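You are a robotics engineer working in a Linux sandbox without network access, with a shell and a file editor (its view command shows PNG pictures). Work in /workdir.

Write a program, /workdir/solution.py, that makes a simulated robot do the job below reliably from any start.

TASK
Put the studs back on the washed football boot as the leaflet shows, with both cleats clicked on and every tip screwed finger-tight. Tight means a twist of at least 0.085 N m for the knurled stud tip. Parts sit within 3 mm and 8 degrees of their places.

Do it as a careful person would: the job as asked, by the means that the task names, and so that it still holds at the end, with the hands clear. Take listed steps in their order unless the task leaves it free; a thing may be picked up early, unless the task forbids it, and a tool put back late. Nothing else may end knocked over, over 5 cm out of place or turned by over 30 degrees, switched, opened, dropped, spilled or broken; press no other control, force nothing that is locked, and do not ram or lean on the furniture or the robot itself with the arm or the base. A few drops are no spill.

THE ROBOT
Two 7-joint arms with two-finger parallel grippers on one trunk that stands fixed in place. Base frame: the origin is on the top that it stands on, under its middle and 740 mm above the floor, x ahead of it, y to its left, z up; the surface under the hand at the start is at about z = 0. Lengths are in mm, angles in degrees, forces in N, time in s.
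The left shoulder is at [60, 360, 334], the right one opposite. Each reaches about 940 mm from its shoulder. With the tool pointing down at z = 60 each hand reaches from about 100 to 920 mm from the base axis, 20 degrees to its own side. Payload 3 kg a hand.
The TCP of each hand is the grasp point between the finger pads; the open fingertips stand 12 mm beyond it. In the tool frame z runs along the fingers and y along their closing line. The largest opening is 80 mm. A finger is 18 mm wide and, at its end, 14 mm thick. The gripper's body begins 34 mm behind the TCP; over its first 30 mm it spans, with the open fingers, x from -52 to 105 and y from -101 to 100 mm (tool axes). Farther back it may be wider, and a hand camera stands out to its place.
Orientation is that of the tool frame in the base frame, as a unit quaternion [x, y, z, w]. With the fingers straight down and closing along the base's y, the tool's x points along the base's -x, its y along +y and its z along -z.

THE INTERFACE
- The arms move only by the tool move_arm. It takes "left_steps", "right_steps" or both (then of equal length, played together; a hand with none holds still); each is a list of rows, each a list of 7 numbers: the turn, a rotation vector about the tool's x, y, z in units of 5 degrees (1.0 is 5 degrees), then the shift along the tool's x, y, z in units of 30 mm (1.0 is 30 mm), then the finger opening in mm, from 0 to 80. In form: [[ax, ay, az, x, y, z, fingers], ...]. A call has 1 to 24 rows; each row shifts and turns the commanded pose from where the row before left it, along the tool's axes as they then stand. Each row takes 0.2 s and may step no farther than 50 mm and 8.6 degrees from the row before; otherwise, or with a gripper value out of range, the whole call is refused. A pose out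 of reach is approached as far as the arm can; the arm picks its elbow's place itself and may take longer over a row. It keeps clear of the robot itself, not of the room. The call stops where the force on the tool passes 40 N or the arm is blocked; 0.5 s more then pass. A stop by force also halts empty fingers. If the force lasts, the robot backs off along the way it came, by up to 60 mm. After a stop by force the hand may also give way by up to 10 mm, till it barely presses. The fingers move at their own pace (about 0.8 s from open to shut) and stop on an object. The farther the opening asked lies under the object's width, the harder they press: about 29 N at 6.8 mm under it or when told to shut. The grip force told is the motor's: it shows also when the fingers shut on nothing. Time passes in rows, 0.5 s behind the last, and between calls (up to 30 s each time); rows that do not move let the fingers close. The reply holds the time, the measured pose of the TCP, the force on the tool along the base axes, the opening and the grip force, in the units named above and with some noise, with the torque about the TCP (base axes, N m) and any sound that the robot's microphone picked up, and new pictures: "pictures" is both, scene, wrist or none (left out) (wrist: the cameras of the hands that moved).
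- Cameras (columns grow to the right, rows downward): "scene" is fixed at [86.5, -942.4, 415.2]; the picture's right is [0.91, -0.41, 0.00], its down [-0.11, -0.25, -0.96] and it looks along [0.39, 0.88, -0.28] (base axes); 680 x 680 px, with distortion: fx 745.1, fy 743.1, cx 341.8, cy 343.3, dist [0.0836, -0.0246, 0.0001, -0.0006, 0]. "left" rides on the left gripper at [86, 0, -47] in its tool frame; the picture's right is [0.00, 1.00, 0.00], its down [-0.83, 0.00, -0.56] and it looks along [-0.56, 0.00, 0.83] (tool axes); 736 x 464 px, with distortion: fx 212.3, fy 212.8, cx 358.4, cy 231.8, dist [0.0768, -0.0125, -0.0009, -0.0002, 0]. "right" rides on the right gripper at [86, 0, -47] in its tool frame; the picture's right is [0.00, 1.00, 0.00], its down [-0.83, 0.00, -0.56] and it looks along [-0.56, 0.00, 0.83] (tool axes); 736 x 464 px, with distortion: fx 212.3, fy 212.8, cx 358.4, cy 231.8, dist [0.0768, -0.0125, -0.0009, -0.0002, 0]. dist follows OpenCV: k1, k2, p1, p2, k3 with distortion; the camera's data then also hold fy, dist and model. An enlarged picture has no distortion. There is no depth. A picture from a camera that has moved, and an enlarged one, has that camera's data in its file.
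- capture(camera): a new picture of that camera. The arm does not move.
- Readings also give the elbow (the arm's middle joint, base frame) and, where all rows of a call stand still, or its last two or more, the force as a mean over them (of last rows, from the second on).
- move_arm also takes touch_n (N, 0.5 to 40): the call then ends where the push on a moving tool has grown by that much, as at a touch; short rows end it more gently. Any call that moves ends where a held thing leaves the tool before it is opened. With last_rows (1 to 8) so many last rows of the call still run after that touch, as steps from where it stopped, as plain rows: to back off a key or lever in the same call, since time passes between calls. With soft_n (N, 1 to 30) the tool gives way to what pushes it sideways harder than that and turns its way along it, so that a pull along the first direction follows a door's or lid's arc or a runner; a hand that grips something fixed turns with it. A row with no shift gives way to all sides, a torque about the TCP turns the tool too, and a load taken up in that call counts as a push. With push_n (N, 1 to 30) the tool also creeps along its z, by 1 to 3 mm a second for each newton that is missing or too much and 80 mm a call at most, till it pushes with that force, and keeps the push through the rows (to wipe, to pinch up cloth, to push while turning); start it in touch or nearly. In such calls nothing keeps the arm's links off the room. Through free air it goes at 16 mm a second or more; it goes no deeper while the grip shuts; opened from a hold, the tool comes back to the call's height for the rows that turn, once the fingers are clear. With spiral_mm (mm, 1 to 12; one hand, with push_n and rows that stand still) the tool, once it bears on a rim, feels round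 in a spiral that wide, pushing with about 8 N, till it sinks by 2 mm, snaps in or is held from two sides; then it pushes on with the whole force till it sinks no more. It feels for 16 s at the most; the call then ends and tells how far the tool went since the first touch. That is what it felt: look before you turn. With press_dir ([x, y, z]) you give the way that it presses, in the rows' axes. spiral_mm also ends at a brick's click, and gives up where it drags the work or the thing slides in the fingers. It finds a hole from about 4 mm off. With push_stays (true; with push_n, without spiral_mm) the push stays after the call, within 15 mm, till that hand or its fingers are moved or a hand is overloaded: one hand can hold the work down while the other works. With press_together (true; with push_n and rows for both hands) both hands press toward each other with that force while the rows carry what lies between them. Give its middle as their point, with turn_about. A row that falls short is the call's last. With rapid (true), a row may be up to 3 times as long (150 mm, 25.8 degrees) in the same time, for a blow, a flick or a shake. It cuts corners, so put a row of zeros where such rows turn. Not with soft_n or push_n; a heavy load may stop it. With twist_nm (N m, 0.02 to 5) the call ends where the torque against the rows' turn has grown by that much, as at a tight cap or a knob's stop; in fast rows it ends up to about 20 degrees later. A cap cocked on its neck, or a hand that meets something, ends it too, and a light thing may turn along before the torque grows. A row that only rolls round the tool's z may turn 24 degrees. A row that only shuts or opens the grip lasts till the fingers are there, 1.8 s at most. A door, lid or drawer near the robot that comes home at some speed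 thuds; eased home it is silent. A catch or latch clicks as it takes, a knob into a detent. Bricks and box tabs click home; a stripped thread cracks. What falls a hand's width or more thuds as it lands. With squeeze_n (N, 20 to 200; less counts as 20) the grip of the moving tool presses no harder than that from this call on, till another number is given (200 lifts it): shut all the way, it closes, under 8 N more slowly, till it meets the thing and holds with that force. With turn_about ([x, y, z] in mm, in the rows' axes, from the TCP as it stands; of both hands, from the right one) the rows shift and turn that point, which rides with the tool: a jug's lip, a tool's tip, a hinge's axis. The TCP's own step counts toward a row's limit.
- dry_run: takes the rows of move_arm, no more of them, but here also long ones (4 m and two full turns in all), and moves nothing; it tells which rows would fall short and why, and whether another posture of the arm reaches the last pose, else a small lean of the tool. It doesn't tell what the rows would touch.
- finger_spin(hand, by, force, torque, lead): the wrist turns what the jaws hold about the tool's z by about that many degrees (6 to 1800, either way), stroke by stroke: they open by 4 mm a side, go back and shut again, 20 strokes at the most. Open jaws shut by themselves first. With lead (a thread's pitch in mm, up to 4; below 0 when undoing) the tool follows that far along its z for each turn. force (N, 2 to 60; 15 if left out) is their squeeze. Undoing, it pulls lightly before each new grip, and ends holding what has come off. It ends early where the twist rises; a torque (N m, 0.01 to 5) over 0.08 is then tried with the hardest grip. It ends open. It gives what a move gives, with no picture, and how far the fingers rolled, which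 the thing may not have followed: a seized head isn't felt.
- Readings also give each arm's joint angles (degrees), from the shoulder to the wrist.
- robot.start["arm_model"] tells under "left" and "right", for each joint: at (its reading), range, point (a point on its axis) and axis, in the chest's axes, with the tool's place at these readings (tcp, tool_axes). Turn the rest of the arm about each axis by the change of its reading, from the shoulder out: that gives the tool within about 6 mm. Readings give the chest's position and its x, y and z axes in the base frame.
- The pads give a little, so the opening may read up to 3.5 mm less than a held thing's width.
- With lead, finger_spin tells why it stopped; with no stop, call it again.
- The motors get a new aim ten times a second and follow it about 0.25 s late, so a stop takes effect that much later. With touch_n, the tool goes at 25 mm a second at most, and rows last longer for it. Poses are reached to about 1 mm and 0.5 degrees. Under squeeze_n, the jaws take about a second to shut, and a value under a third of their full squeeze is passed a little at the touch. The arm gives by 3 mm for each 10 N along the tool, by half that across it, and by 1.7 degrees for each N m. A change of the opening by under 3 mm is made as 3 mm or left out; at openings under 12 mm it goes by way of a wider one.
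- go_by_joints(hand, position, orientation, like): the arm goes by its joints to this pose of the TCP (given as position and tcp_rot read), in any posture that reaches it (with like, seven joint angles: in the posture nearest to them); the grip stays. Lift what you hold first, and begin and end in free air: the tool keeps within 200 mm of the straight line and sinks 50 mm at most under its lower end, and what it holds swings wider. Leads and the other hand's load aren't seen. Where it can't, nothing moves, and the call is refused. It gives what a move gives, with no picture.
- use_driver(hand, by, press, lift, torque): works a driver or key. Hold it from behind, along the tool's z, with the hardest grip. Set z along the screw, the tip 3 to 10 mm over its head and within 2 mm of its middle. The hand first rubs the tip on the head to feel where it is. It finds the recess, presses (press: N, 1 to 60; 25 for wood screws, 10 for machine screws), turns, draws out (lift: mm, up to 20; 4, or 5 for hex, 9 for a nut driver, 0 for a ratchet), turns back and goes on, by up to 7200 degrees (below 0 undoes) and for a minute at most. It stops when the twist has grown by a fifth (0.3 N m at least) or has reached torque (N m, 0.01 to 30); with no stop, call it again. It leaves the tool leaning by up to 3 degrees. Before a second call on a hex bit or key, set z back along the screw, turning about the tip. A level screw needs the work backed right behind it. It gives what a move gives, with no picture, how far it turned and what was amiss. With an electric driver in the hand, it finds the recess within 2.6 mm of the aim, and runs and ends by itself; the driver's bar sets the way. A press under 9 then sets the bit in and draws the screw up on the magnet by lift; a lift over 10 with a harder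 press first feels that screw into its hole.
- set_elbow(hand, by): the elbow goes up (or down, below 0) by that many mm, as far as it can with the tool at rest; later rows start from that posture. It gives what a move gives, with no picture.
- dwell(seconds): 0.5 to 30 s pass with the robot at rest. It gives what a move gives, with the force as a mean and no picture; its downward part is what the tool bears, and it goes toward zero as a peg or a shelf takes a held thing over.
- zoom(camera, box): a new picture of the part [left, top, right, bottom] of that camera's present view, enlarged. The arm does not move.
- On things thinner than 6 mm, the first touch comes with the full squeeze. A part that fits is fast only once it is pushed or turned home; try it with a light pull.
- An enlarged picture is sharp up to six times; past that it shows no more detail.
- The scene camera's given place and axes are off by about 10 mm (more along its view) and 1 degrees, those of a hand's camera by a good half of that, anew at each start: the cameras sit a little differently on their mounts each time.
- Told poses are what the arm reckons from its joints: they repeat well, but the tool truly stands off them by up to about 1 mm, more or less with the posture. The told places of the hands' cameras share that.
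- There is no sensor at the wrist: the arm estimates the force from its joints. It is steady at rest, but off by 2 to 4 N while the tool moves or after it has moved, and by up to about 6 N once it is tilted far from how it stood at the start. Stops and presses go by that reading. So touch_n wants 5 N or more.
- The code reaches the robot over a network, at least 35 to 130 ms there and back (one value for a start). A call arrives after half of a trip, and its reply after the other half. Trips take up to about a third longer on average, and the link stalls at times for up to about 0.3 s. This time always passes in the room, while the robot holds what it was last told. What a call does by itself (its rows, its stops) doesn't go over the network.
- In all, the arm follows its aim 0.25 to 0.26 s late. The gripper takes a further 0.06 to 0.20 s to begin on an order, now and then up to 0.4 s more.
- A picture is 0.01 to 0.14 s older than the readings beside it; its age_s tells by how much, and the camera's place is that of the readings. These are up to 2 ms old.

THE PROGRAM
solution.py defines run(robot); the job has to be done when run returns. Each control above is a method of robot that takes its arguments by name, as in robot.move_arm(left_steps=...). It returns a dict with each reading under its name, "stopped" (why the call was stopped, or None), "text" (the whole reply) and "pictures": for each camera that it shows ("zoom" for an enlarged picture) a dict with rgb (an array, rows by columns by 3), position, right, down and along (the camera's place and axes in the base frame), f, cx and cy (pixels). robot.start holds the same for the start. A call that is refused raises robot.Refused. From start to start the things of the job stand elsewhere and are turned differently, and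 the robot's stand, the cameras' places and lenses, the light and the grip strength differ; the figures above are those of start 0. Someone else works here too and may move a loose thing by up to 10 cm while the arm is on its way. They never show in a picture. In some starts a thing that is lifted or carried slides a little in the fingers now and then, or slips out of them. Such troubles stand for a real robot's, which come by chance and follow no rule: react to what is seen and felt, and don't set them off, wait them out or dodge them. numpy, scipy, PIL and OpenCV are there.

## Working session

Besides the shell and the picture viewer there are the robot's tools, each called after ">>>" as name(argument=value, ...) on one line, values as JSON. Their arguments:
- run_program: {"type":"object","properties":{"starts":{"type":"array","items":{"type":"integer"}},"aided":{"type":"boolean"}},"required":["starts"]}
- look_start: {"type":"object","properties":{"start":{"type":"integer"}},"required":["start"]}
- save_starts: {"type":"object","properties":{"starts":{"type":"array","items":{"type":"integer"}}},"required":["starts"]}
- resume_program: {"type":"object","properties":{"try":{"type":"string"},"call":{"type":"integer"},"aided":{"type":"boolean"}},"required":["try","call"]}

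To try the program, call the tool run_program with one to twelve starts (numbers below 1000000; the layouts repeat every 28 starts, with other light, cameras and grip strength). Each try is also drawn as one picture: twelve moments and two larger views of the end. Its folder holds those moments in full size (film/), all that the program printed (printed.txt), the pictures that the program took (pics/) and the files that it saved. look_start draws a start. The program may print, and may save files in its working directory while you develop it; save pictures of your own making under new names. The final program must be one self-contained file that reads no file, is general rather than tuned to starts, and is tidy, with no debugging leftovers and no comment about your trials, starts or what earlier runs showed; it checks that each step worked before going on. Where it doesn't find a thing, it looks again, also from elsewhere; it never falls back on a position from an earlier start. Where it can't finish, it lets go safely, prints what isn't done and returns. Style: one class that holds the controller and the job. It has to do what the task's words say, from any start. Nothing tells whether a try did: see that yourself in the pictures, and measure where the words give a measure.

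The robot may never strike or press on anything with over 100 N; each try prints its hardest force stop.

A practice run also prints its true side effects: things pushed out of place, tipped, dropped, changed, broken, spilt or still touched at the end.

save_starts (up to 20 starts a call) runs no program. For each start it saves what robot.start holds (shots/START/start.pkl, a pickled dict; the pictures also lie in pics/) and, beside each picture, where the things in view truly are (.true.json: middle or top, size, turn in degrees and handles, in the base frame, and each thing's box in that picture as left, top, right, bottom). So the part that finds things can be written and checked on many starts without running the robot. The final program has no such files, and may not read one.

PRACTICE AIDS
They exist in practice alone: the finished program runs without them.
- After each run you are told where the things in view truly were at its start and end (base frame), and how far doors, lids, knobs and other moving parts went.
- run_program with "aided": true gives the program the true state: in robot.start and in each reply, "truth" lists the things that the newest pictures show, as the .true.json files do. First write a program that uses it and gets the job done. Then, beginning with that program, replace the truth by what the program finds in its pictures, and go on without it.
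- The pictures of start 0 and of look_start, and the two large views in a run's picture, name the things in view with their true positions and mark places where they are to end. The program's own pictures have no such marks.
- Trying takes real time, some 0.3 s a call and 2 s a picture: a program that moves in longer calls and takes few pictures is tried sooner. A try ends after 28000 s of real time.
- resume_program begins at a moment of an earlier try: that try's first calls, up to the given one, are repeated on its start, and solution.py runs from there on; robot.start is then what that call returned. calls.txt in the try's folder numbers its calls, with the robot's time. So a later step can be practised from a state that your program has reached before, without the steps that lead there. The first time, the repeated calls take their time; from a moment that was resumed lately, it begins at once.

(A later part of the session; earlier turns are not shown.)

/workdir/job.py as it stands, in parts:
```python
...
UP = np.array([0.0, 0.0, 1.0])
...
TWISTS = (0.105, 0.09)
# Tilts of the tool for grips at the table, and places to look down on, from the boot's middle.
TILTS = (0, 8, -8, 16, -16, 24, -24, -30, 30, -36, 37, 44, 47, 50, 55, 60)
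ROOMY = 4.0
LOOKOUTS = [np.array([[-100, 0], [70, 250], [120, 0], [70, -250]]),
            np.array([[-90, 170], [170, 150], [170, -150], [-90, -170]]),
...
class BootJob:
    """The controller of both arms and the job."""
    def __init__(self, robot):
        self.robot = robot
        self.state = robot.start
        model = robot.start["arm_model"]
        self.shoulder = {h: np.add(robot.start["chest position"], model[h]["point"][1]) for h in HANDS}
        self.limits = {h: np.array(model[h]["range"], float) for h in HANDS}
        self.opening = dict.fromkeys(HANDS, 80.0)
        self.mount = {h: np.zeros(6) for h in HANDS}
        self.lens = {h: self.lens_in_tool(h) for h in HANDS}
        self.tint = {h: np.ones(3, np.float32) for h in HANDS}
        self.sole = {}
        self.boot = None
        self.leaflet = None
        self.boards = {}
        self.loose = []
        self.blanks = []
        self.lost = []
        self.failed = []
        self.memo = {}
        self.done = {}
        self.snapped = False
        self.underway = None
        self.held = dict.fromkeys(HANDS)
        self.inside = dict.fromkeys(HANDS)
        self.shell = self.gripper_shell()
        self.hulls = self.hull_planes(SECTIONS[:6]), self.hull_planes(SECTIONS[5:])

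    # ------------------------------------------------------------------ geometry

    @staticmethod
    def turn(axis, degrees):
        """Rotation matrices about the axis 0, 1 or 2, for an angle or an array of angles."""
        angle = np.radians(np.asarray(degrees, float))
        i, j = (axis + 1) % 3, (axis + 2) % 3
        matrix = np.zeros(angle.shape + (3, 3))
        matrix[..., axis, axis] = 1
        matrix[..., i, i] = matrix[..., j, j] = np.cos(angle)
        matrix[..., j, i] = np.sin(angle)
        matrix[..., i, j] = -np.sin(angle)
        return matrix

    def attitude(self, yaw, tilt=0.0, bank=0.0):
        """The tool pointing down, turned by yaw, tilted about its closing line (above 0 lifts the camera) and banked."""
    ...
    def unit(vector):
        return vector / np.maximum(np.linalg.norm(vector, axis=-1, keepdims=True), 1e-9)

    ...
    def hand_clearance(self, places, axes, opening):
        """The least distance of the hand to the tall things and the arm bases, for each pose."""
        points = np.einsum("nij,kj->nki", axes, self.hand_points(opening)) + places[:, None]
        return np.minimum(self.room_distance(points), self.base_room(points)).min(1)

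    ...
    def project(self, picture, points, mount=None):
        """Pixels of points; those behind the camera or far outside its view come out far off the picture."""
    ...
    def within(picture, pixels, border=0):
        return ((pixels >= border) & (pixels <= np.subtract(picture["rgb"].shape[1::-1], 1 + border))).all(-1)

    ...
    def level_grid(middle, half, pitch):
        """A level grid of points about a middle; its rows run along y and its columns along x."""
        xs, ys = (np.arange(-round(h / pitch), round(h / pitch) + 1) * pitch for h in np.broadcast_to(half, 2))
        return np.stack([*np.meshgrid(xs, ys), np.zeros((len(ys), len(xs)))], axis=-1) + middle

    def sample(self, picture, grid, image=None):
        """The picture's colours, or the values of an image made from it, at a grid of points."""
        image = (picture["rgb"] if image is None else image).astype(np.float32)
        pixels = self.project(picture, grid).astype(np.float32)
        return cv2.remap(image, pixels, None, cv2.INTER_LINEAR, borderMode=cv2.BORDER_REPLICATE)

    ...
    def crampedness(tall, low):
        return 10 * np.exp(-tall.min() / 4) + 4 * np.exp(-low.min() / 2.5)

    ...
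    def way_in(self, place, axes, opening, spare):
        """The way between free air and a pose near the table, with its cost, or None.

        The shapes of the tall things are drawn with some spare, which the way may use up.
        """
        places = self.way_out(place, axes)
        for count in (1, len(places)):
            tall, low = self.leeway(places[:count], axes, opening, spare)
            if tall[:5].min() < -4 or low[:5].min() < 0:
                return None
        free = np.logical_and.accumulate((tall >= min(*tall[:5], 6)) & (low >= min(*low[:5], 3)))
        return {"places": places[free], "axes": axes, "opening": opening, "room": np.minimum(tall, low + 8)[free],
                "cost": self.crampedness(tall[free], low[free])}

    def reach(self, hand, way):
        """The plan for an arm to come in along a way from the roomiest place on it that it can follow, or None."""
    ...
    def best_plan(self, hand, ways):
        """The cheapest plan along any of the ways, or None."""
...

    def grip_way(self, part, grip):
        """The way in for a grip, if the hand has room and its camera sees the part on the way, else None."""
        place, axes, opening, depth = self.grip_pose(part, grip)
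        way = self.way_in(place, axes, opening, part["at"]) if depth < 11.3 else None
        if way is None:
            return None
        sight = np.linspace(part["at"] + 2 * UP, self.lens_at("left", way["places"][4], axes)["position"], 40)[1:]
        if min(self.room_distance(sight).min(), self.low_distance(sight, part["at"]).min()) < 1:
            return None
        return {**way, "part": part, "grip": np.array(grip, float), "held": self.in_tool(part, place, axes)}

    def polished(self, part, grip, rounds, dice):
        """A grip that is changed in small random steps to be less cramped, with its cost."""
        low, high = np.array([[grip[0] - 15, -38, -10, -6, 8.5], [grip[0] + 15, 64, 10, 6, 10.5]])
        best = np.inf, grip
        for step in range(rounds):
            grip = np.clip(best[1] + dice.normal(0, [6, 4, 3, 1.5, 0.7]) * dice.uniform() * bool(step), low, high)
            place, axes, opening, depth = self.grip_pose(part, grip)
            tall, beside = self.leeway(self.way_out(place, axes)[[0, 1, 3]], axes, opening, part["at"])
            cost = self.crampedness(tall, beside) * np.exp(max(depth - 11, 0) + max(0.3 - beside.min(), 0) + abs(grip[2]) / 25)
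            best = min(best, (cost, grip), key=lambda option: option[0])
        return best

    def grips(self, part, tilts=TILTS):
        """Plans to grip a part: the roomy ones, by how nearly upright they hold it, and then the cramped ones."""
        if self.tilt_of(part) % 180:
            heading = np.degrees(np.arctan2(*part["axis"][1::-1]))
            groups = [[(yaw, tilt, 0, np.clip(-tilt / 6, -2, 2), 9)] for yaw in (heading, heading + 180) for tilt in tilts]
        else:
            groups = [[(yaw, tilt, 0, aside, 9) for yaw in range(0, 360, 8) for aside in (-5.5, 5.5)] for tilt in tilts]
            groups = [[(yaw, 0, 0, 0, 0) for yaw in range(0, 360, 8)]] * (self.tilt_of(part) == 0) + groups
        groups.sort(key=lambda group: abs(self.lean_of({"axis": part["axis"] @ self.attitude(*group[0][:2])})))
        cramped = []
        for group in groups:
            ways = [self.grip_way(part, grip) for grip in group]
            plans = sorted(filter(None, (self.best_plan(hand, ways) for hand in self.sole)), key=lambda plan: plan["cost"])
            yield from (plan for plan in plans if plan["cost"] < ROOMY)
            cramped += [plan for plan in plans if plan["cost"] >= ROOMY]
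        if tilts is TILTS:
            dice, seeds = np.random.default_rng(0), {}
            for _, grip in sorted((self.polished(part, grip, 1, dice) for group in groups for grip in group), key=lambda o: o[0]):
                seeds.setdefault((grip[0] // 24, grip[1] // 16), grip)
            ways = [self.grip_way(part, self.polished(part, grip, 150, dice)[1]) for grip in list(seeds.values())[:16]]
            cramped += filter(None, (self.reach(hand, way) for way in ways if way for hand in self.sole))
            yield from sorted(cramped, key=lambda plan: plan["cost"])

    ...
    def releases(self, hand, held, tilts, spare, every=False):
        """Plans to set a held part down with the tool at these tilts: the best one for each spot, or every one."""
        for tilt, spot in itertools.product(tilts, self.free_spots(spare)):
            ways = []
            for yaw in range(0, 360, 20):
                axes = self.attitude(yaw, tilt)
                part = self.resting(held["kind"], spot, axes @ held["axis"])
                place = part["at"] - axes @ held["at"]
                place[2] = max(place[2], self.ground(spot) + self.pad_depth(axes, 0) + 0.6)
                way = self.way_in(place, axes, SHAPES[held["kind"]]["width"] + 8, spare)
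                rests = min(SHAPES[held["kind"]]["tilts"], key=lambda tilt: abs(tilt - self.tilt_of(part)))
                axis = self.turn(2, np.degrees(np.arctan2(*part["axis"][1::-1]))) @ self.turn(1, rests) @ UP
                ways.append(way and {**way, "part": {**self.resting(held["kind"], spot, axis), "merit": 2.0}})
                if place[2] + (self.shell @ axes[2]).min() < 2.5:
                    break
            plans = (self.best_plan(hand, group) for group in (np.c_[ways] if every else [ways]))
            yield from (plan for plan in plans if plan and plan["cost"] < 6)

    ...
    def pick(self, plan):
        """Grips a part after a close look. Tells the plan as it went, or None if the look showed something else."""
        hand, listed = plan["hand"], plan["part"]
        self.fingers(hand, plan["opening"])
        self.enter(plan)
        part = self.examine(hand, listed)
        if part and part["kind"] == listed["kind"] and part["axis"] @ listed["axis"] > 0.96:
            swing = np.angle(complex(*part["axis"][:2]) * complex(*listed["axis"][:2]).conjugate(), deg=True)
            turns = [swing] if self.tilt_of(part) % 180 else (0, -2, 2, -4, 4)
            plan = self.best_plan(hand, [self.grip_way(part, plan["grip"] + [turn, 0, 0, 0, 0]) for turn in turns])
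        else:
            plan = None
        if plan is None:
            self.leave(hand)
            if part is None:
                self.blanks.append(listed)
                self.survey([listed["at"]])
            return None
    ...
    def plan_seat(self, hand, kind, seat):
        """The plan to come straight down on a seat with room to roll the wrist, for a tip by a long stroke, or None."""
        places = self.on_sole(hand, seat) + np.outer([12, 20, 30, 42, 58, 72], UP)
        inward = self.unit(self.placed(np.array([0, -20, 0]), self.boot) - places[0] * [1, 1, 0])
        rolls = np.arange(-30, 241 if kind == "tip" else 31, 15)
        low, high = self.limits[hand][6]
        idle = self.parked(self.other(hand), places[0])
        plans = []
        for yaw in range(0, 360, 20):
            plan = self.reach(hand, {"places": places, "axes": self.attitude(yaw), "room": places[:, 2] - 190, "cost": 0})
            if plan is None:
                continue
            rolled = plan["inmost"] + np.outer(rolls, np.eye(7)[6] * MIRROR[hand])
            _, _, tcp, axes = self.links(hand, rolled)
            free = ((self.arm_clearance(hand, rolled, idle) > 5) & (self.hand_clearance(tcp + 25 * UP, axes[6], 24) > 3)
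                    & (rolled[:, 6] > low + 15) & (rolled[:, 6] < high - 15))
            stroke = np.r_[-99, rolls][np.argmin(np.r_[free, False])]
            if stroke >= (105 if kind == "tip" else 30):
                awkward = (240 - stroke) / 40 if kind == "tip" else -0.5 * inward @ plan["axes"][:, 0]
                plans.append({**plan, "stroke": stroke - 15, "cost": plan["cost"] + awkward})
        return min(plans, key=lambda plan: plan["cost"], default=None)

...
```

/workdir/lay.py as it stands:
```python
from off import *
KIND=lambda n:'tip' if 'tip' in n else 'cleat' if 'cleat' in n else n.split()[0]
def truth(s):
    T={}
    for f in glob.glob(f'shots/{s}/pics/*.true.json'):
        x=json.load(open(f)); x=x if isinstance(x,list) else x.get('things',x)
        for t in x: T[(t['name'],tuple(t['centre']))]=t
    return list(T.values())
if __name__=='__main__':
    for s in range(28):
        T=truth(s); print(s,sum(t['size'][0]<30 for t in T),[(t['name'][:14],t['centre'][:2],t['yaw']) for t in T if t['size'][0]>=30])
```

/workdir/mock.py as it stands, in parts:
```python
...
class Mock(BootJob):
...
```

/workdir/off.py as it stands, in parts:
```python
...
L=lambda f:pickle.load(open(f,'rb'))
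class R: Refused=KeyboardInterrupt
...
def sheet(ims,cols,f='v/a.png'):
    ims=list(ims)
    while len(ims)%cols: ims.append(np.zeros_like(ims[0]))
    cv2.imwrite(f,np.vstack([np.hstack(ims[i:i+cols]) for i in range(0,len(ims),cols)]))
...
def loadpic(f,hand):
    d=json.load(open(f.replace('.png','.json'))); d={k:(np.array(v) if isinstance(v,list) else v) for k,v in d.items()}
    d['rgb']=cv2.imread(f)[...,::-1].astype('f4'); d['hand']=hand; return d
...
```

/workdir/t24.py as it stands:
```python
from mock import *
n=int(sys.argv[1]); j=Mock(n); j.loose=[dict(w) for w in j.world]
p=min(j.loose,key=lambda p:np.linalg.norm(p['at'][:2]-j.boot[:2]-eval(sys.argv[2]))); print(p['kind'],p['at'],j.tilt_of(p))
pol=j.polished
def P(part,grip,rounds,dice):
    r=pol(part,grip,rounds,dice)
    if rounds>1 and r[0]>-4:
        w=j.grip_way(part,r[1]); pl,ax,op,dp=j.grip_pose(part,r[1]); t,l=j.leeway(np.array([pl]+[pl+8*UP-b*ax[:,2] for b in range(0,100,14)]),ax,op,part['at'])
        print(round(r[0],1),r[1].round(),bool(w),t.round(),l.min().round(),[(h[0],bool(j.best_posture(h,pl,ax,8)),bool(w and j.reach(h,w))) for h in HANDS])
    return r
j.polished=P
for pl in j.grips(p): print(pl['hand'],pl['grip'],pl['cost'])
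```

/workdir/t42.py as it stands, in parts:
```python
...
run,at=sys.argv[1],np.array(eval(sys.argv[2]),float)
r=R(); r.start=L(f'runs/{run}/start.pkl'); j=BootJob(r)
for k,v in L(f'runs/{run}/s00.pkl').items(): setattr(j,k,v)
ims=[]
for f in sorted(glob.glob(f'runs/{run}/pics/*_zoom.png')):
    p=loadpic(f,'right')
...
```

```bash
cd /workdir && python - <<'E'
s=open('job.py').read()
def rep(a,b,n=1):
    global s
    assert s.count(a)==n,(s.count(a),a)
    s=s.replace(a,b)
rep('[[grip[0] - 15, -38, -10, -6, 8.5], [grip[0] + 15, 64, 10, 6, 10.5]]','[[grip[0] - 15, -38, -20, -6, 8], [grip[0] + 15, 64, 20, 6, 10.5]]')
rep('dice.normal(0, [6, 4, 3, 1.5, 0.7])','dice.normal(0, [6, 4, 4, 1.5, 0.7])')
rep('''        rolls = np.arange(-30, 241 if kind == "tip" else 31, 15)''','''        rolls = np.arange(-10, 241, 10) if kind == "tip" else np.arange(-30, 31, 15)''')
rep('''        for yaw in range(0, 360, 20):
            plan = self.reach(hand, {"places": places''','''        for yaw in range(0, 360, 15):
            plan = self.reach(hand, {"places": places''')
rep('''self.hand_clearance(tcp + 25 * UP, axes[6], 24) > 3)''','''self.hand_clearance(tcp + 25 * UP, axes[6], 24) > 1)''')
rep('''            if stroke >= (105 if kind == "tip" else 30):''','''            if stroke >= (60 if kind == "tip" else 30):''')
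rep('''"stroke": stroke - 15,''','''"stroke": stroke - 10,''')
open('job.py','w').write(s)
E
(python t24.py 18 "-104,-124" > v/o1.txt 2>&1 & python t24.py 10 "-59,63" > v/o2.txt 2>&1; wait; python t24.py 26 "-24,190" > v/o3.txt 2>&1); cut -c1-200 v/o1.txt v/o2.txt v/o3.txt
```

```text
tip [ 186. -174.    8.] 0
9.3 [118.  54.   2.  -5.  10.] True [7. 3. 4. 5. 5. 4. 2. 4. 4.] 0.0 [('l', False, False), ('r', False, False)]
28.2 [124.  42.   0.   5.   9.] False [ 5.  2.  3.  4.  5.  6. 12. 17. 17.] 0.0 [('l', True, False), ('r', True, False)]
17.6 [115.  54.   4.  -5.  10.] True [ 4. -0.  1.  2.  3.  4.  3.  5.  8.] 0.0 [('l', False, False), ('r', False, False)]
51.8 [125.  37.   0.   6.   9.] False [ 0. -2. -1. -0.  1.  2.  7. 12. 17.] -0.0 [('l', True, False), ('r', True, False)]
11.1 [115.  54.   6.  -5.  10.] True [6. 3. 4. 5. 5. 3. 2. 4. 4.] 0.0 [('l', False, False), ('r', False, False)]
138.5 [294.  39.   2.  -6.   9.] False [ -9. -10.  -9. -10. -10. -10. -10. -10. -10.] 0.0 [('l', True, False), ('r', True, False)]
67.6 [303. -34.  -2.  -6.   9.] False [-3. -5. -4. -3. -2. -1.  4.  0. -4.] 0.0 [('l', True, False), ('r', True, False)]
67.8 [303. -34.  -2.  -6.   9.] False [-3. -4. -3. -2. -1. -0.  5. -0. -5.] 0.0 [('l', True, False), ('r', True, False)]
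68.3 [303. -34.  -1.  -6.  10.] False [-3. -5. -4. -3. -2. -1.  4.  0. -4.] 0.0 [('l', True, False), ('r', True, False)]
686.2 [301.  20.  -8.  -6.   9.] False [-15. -16. -15. -15. -18. -22. -24. -27. -30.] 1.0 [('l', True, False), ('r', True, False)]
49.9 [113.  -2.  17.   6.  10.] True [-2. -4. -4. -4. -2. -1. -3. -5. -6.] 4.0 [('l', True, False), ('r', True, False)]
805.9 [111. -27.   4.   6.   8.] False [-17. -15. -16. -17. -21. -25. -28. -31. -34.] 0.0 [('l', True, False), ('r', True, False)]
31.7 [124.  41.   1.   6.   9.] False [ 5.  2.  3.  4.  5.  6. 12. 18. 21.] 0.0 [('l', True, False), ('r', True, False)]
49.9 [291.   1. -17.  -6.   9.] False [ -1.  -4.  -4.  -4.  -5.  -6.  -8.  -9. -11.] 4.0 [('l', True, False), ('r', True, False)]
49.7 [111.  -1.  18.   6.   8.] True [-0. -3. -3. -3. -1.  3.  3.  2.  1.] 4.0 [('l', True, False), ('r', True, False)]
56.2 [110.   2.  17.   4.  10.] True [-2. -4. -4. -4. -3.  1.  5. 11. 12.] 1.0 [('l', True, True), ('r', True, False)]
left [109.58   1.86  16.54   3.77  10.49] 30.41273350130462
tip [231. 213.   8.] 0
11.8 [348. -25.   0.  -6.  10.] False [  3.   1.   4.   1.  -5. -11. -17. -23. -28.] 0.0 [('l', False, False), ('r', False, False)]
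27.6 [ 24. -37.  -1.   5.   9.] False [-1. -1. -2. -2. -2. -1. -1. -0.  0.] -0.0 [('l', True, False), ('r', False, False)]
15.2 [ -8. -24.   2.  -5.   9.] False [  2.  -0.   2.  -0.  -6. -12. -18. -23. -29.] 1.0 [('l', False, False), ('r', False, False)]
14.5 [ 24. -34.  -2.  -5.   9.] True [2. 1. 2. 2. 3. 3. 4. 4. 4.] 0.0 [('l', True, False), ('r', False, False)]
15.4 [201.  54.   4.  -5.  10.] True [0. 0. 0. 0. 0. 1. 1. 2. 3.] 0.0 [('l', True, False), ('r', True, False)]
11.9 [346. -25.  -3.  -6.   9.] True [  3.   1.   4.   3.  -3.  -9. -15. -21. -27.] 1.0 [('l', True, False), ('r', True, False)]
12.2 [-11. -25.  -1.  -6.   9.] False [  3.   1.   3.   1.  -5. -11. -17. -23. -28.] 1.0 [('l', True, False), ('r', True, False)]
15.9 [343. -34.  -4.   6.  10.] False [  2.  -0.   5.  -0.  -8. -16. -24. -31. -39.] 1.0 [('l', False, False), ('r', False, False)]
11.0 [204.  54.   1.  -3.  10.] True [2. 2. 2. 2. 2. 2. 2. 3. 3.] 0.0 [('l', True, False), ('r', True, False)]
27.7 [ 21. -37.  -2.   6.   9.] False [-0. -2. -1. -1. -1. -1. -1. -0. -0.] -0.0 [('l', True, False), ('r', False, False)]
30.1 [205.  49.  -0.   3.   8.] False [-0. -0.  0.  0.  0.  0.  0.  0.  0.] 0.0 [('l', False, False), ('r', True, False)]
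32.3 [201.  47.   1.   3.   9.] False [-4. -4. -4. -4. -4. -4. -4. -4. -4.] 1.0 [('l', False, False), ('r', True, False)]
32.5 [  9. -23.  -6.  -6.   8.] False [-1. -3. -2. -3. -5. -6. -7. -8. -8.] 1.0 [('l', True, False), ('r', True, False)]
11.3 [341. -30.  -9.  -1.  10.] False [  5.   2.   4.   2.  -5. -12. -18. -25. -31.] 3.0 [('l', True, False), ('r', False, False)]
11.0 [343. -27.  -7.  -4.   9.] True [  4.   2.   4.   2.  -3.  -9. -15. -21. -27.] 3.0 [('l', True, False), ('r', True, False)]
4906.5 [151.  36.   8.  -5.  10.] False [-24. -18. -15. -23. -32. -40. -47. -56. -64.] 0.0 [('l', False, False), ('r', False, False)]
tip [166.   190.     6.85] 90
1.2 [261.   1.  -0.  -2.  10.] True [11. 11. 11. 11. 11. 11. 11. 11. 12.] 5.0 [('l', True, False), ('r', False, False)]
3.7 [73.  1.  5. -4. 10.] True [7. 7. 7. 7. 7. 6. 6. 5. 5.] 3.0 [('l', True, False), ('r', False, False)]
2.6 [72. -2.  3.  3.  8.] True [6. 6. 6. 6. 7. 7. 8. 8. 8.] 7.0 [('l', True, False), ('r', False, False)]
1.2 [256.   4.  -1.  -3.   9.] True [10. 10. 10. 10. 10. 10. 10. 10. 15.] 7.0 [('l', True, False), ('r', False, False)]
1.5 [266.  -5.  -0.   6.   9.] True [10. 10. 10. 10. 10.  8.  7.  6.  5.] 5.0 [('l', True, False), ('r', False, False)]
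2.5 [72. -2.  3.  2. 10.] True [7. 7. 7. 7. 7. 7. 8. 8. 8.] 7.0 [('l', True, False), ('r', False, False)]
3.0 [70. -2.  0.  3.  9.] True [5. 5. 5. 5. 4. 4. 5. 6. 7.] 9.0 [('l', True, False), ('r', False, False)]
0.8 [266.  -0.   2.  -6.   8.] True [13. 13. 13. 13. 13. 13. 13. 14. 14.] 6.0 [('l', True, False), ('r', False, False)]
1.3 [270.  -5.  10.   2.  10.] True [14. 13. 13. 13. 15. 16. 17. 18. 18.] 5.0 [('l', True, True), ('r', False, False)]
18.2 [ 62.  11. -10.  -6.  10.] True [ 1.  1. -1. -1. -3.  2.  6.  7.  8.] 4.0 [('l', True, False), ('r', True, True)]
9.8 [263.  13.  -8.  -1.   8.] True [ 3.  3. -0.  2.  2.  3.  3.  4.  6.] 3.0 [('l', False, False), ('r', False, False)]
1.0 [271.  -6.  10.   3.   9.] True [15. 14. 14. 15. 15. 15. 14. 14. 14.] 6.0 [('l', True, False), ('r', True, True)]
3.1 [70. -1.  0.  0. 10.] True [5. 5. 5. 6. 5. 5. 5. 6. 6.] 6.0 [('l', True, False), ('r', False, False)]
46.5 [ 64.  20. -11.  -6.  10.] False [-4. -4. -3. -3. -2. -1. -1.  0.  1.] 7.0 [('l', True, False), ('r', True, False)]
right [270.9   -6.42   9.74   3.25   9.34] 2.7629906084004876
left [269.67  -5.06   9.78   2.21  10.5 ] 4.855056370446486
right [62.   11.25 -9.78 -5.86  9.83] 23.74858874497489
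```

```bash
cd /workdir && python - <<'E'
s=open('job.py').read()
def rep(a,b,n=1):
    global s
    assert s.count(a)==n,(s.count(a),a)
    s=s.replace(a,b)
rep('''    @staticmethod
    def way_out(place, axes):
        """Places that lead a little up from a pose, and then back along the tool."""
        return np.array([place] + [place + 8 * UP - back * axes[:, 2] for back in range(0, 170, 14)])

    def way_in(self, place, axes, opening, spare):''','''    def way_out(self, place, axes, veer=0):
        """Places that lead a little up from a pose, and then back along the tool or veering off that line."""
        return np.vstack([place, place + 8 * UP + np.outer(range(0, 170, 14), self.unit(veer - axes[:, 2]))])

    def way_in(self, place, axes, opening, spare, veer=0):''')
rep('''        places = self.way_out(place, axes)
        for count''','''        places = self.way_out(place, axes, veer)
        for count''')
rep('''        return {"places": places[free], "axes": axes, "opening": opening, "room": np.minimum(tall, low + 8)[free],
                "cost": self.crampedness(tall[free], low[free])}''','''        return {"places": places[free], "axes": axes, "opening": opening, "veer": veer,
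                "room": np.minimum(tall, low + 8)[free], "cost": self.crampedness(tall[free], low[free])}''')
rep('''    def grip_way(self, part, grip):''','''    def grip_way(self, part, grip, veer=0):''')
rep('''self.way_in(place, axes, opening, part["at"]) if depth''','''self.way_in(place, axes, opening, part["at"], veer) if depth''')
rep('''            ways = [self.grip_way(part, self.polished(part, grip, 150, dice)[1]) for grip in list(seeds.values())[:16]]
            cramped += filter(None, (self.reach(hand, way) for way in ways if way for hand in self.sole))
''','''            for seed in list(seeds.values())[:16]:
                grip = self.polished(part, seed, 150, dice)[1]
                ways = [self.grip_way(part, grip, veer) for veer in VEERS]
                cramped += filter(None, (self.best_plan(hand, ways) for hand in self.sole))
''')
rep('''[self.grip_way(part, plan["grip"] + [turn, 0, 0, 0, 0]) for turn in turns])''','''[self.grip_way(part, plan["grip"] + [turn, 0, 0, 0, 0], plan["veer"]) for turn in turns])''')
rep('''# Tilts of the tool for grips at the table, and places to look down on, from the boot's middle.
TILTS = (0, 8, -8, 16, -16, 24, -24, -30, 30, -36, 37, 44, 47, 50, 55, 60)
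ROOMY = 4.0
''','''# Grips at the table: tilts of the tool, veerings of the way out of a cramped one, and the most that a roomy one costs.
TILTS = (0, 8, -8, 16, -16, 24, -24, -30, 30, -36, 37, 44, 47, 50, 55, 60)
VEERS = [size * np.array([x, y, 0]) for size in (0.15, 0.4) for x in (-1, 0, 1) for y in (-1, 0, 1)]
ROOMY = 4.0
# Places to look down on, from the boot's middle, in rounds.
''')
open('job.py','w').write(s)
E
cat > t45.py <<'E'
from mock import *
def f(a):
    n,rel=a; j=Mock(n); j.loose=[dict(w) for w in j.world]; t=time.process_time()
    p=min(j.loose,key=lambda p:np.linalg.norm(p['at'][:2]-j.boot[:2]-rel))
    out=[f"{pl['hand'][0]}{pl['grip'].round().astype(int)}{np.round(pl['veer'],2)} c{pl['cost']:.1f} room{pl['room'].round().astype(int)}" for pl in list(j.grips(p))[:4]]
    return f'{n} {rel} cpu{time.process_time()-t:.0f}\n  '+'\n  '.join(out)
from multiprocessing import Pool
with Pool(2) as p:
    for r in p.imap(f,eval(sys.argv[1])): print(r,flush=True)
E
python t45.py "[(18,(-104,-124)),(10,(-59,63)),(26,(-24,190)),(10,(79,-74)),(23,(-60,-210)),(11,(-40,-115))]"
```

```text
18 (-104, -124) cpu10
  l[111  -1  18   6   8][-0.4  0.4  0. ] c24.9 room[ 0 -3 -1  2  5 12 19 21 19 17 16 15 15 16]
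  l[291   1 -17  -6   9][-0.4  0.4  0. ] c25.6 room[-1 -4 -1  2  4 11 18 24 29 35 38 38 38 38]
  l[113  -2  17   6  10][-0.4  0.4  0. ] c25.8 room[-2 -4 -1  2  4 10 17 24 21 19 17 16 15 15]
  l[110   2  17   4  10][-0.4  0.4  0. ] c29.4 room[-2 -4 -1  2  4 10 17 23 22 21 21 21 22 24]
10 (-59, 63) cpu11
  r[204  54   1  -3  10][0.4 0.  0. ] c12.4 room[ 2  2  5  8 12 15 18 21 25 28 32 35 38 38]
  l[204  54   1  -3  10][0.4 0.  0. ] c13.4 room[ 2  2  5  8 12 15 18 21 25 28 32 35 38 38]
  r[343 -27  -7  -4   9][ 0.4 -0.4  0. ] c14.4 room[ 4  2  0  1  2  2  7  9 14 15 15 16 21 25]
  r[201  54   4  -5  10][ 0.4 -0.4  0. ] c15.8 room[ 0  0  4  8 17 22 25 26 30 31 30 36 31 29]
26 (-24, 190) cpu7
  r[271  -6  10   3   9][0.4 0.  0. ] c2.1 room[14 14 14 15 16 17 19 23 30 37 38 38 38 38]
  l[270  -5  10   2  10][0.4 0.  0. ] c4.4 room[13 13 13 13 15 16 17 20 27 35 38 38 38 38]
  l[271  -6  10   3   9][0.15 0.15 0.  ] c5.8 room[14 14 15 14 13 12 11 10 10 10 10 10 10 11]
  r[ 62  11 -10  -6  10][0.15 0.15 0.  ] c19.4 room[ 1  1 -1 -2 -2  0  3  4  5  6  8 10 12 14]
10 (79, -74) cpu11
  r[202 -29 -11   2   9][-0.15  0.15  0.  ] c6.6 room[ 2  2  2  2  2  2  5  8 12 15 19 22 29 35]
  r[204 -25  -8  -3   8][-0.15  0.15  0.  ] c6.6 room[ 2  2  2  2  2  2  5  8 11 14 18 23 33 38]
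  l[204 -25  -8  -3   8][-0.15  0.15  0.  ] c7.3 room[ 2  2  2  2  2  2  5  8 11 14 18 23 33 38]
  r[204 -30  -8   6  10][-0.15  0.15  0.  ] c11.8 room[ 0  0  0  0  0  1  5  9 13 17 21 23 25 27]
23 (-60, -210) cpu11
  l[332  38   7   1   9][-0.15 -0.15  0.  ] c16.6 room[-1 -1  4  7 11 15 19 25 30 30 34 38 38 38]
  l[162 -25   4  -6   9][-0.15  0.    0.  ] c18.9 room[-2 -2 -1  0  0  1  4 12 15 18 21 24 27 30]
  l[333  37   4   3   9][-0.15  0.    0.  ] c19.1 room[-2 -2  2  6 10 13 17 23 29 32 33 38 38 38]
  l[168 -24   5  -6   8][-0.15 -0.15  0.  ] c19.6 room[-2 -2 -1  2  4  6  9 12 15 19 22 26 30 34]
11 (-40, -115) cpu7
  l[ 92 -33  11   6   8][0. 0. 0.] c4.7 room[ 8  6  7  8 13]
  l[ 92 -34  12   6   8][ 0.15 -0.15  0.  ] c4.9 room[ 9  8  8  7 13]
  l[290  38  -9  -4   9][0.   0.15 0.  ] c5.8 room[ 4  4  5  5  5 10 16 16 14 13 11 10  8  7]
  l[290  38 -10  -4   8][ 0.15 -0.15  0.  ] c5.9 room[ 5  4  5  6  6 15 18 17 16 15 14 14 15 16]
```

```bash
cd /workdir && cp job.py v/job_ctx8b.py && grep survey runs/033_start46/log.txt | cut -c1-200; cat > t46.py <<'E'
from off import *
run='033_start46'
r=R(); r.start=L(f'runs/{run}/start.pkl'); j=BootJob(r)
for k,v in L(f'runs/{run}/s00.pkl').items(): setattr(j,k,v)
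ims=[]; g=j.level_grid([230,200,12],170,1.0)
for f in sorted(glob.glob(f'runs/{run}/pics/*_zoom.png'))[:42]:
    p=loadpic(f,'right')
    if p['position'][2]<330: continue
    m=j.within(p,j.project(p,g),0)
    if m[100:240,100:240].mean()>.15:
        im=np.clip(j.sample(p,g)[...,::-1]*1.2*m[...,None],0,255).astype('uint8').copy(); cv2.putText(im,os.path.basename(f)[:3],(5,20),0,.6,(0,255,255),2); ims.append(im)
sheet(ims[:8],4)
E
python t46.py
```

```text
88  survey [[ 189.9  -48.8]
227   survey [208.5 277.3   5. ] -> None {'block': '[ 223.7 -248.4  112.9]', 'peg board': '[196.9 200.4  58.7]'} w[162 192]1.7 w[231 208]1.7 w[136 149]1.7 w[257 251]1.7 t[ 277 -220]1.7 t[ 353 -110]1.6
1225   survey [335.  -71.5   8. ] -> None {'block': '[ 223.7 -248.4  112.9]', 'peg board': '[196.9 200.4  58.7]'} t[ 186 -174]1.5 t[257 240]1.3 
1248   survey [257.  239.6  24. ] -> None {'block': '[ 223.7 -248.4  112.9]', 'peg board': '[196.2 199.1  58.5]'} t[ 186 -174]1.5 
1296   survey [[ 187.6  -50.1]
1333   survey [145.5 148.5  24. ] -> None {'block': '[ 224.4 -248.6  112.2]', 'peg board': '[194.7 199.   58.6]'} t[ 187 -173]1.5 t[237 206]1.2 t[ 260 -132]1.1 
1359   survey [236.9 205.6  24. ] -> None {'block': '[ 224.4 -248.6  112.2]', 'peg board': '[195.7 199.1  58.6]'} t[ 187 -174]1.5 t[ 260 -132]1.1 
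```

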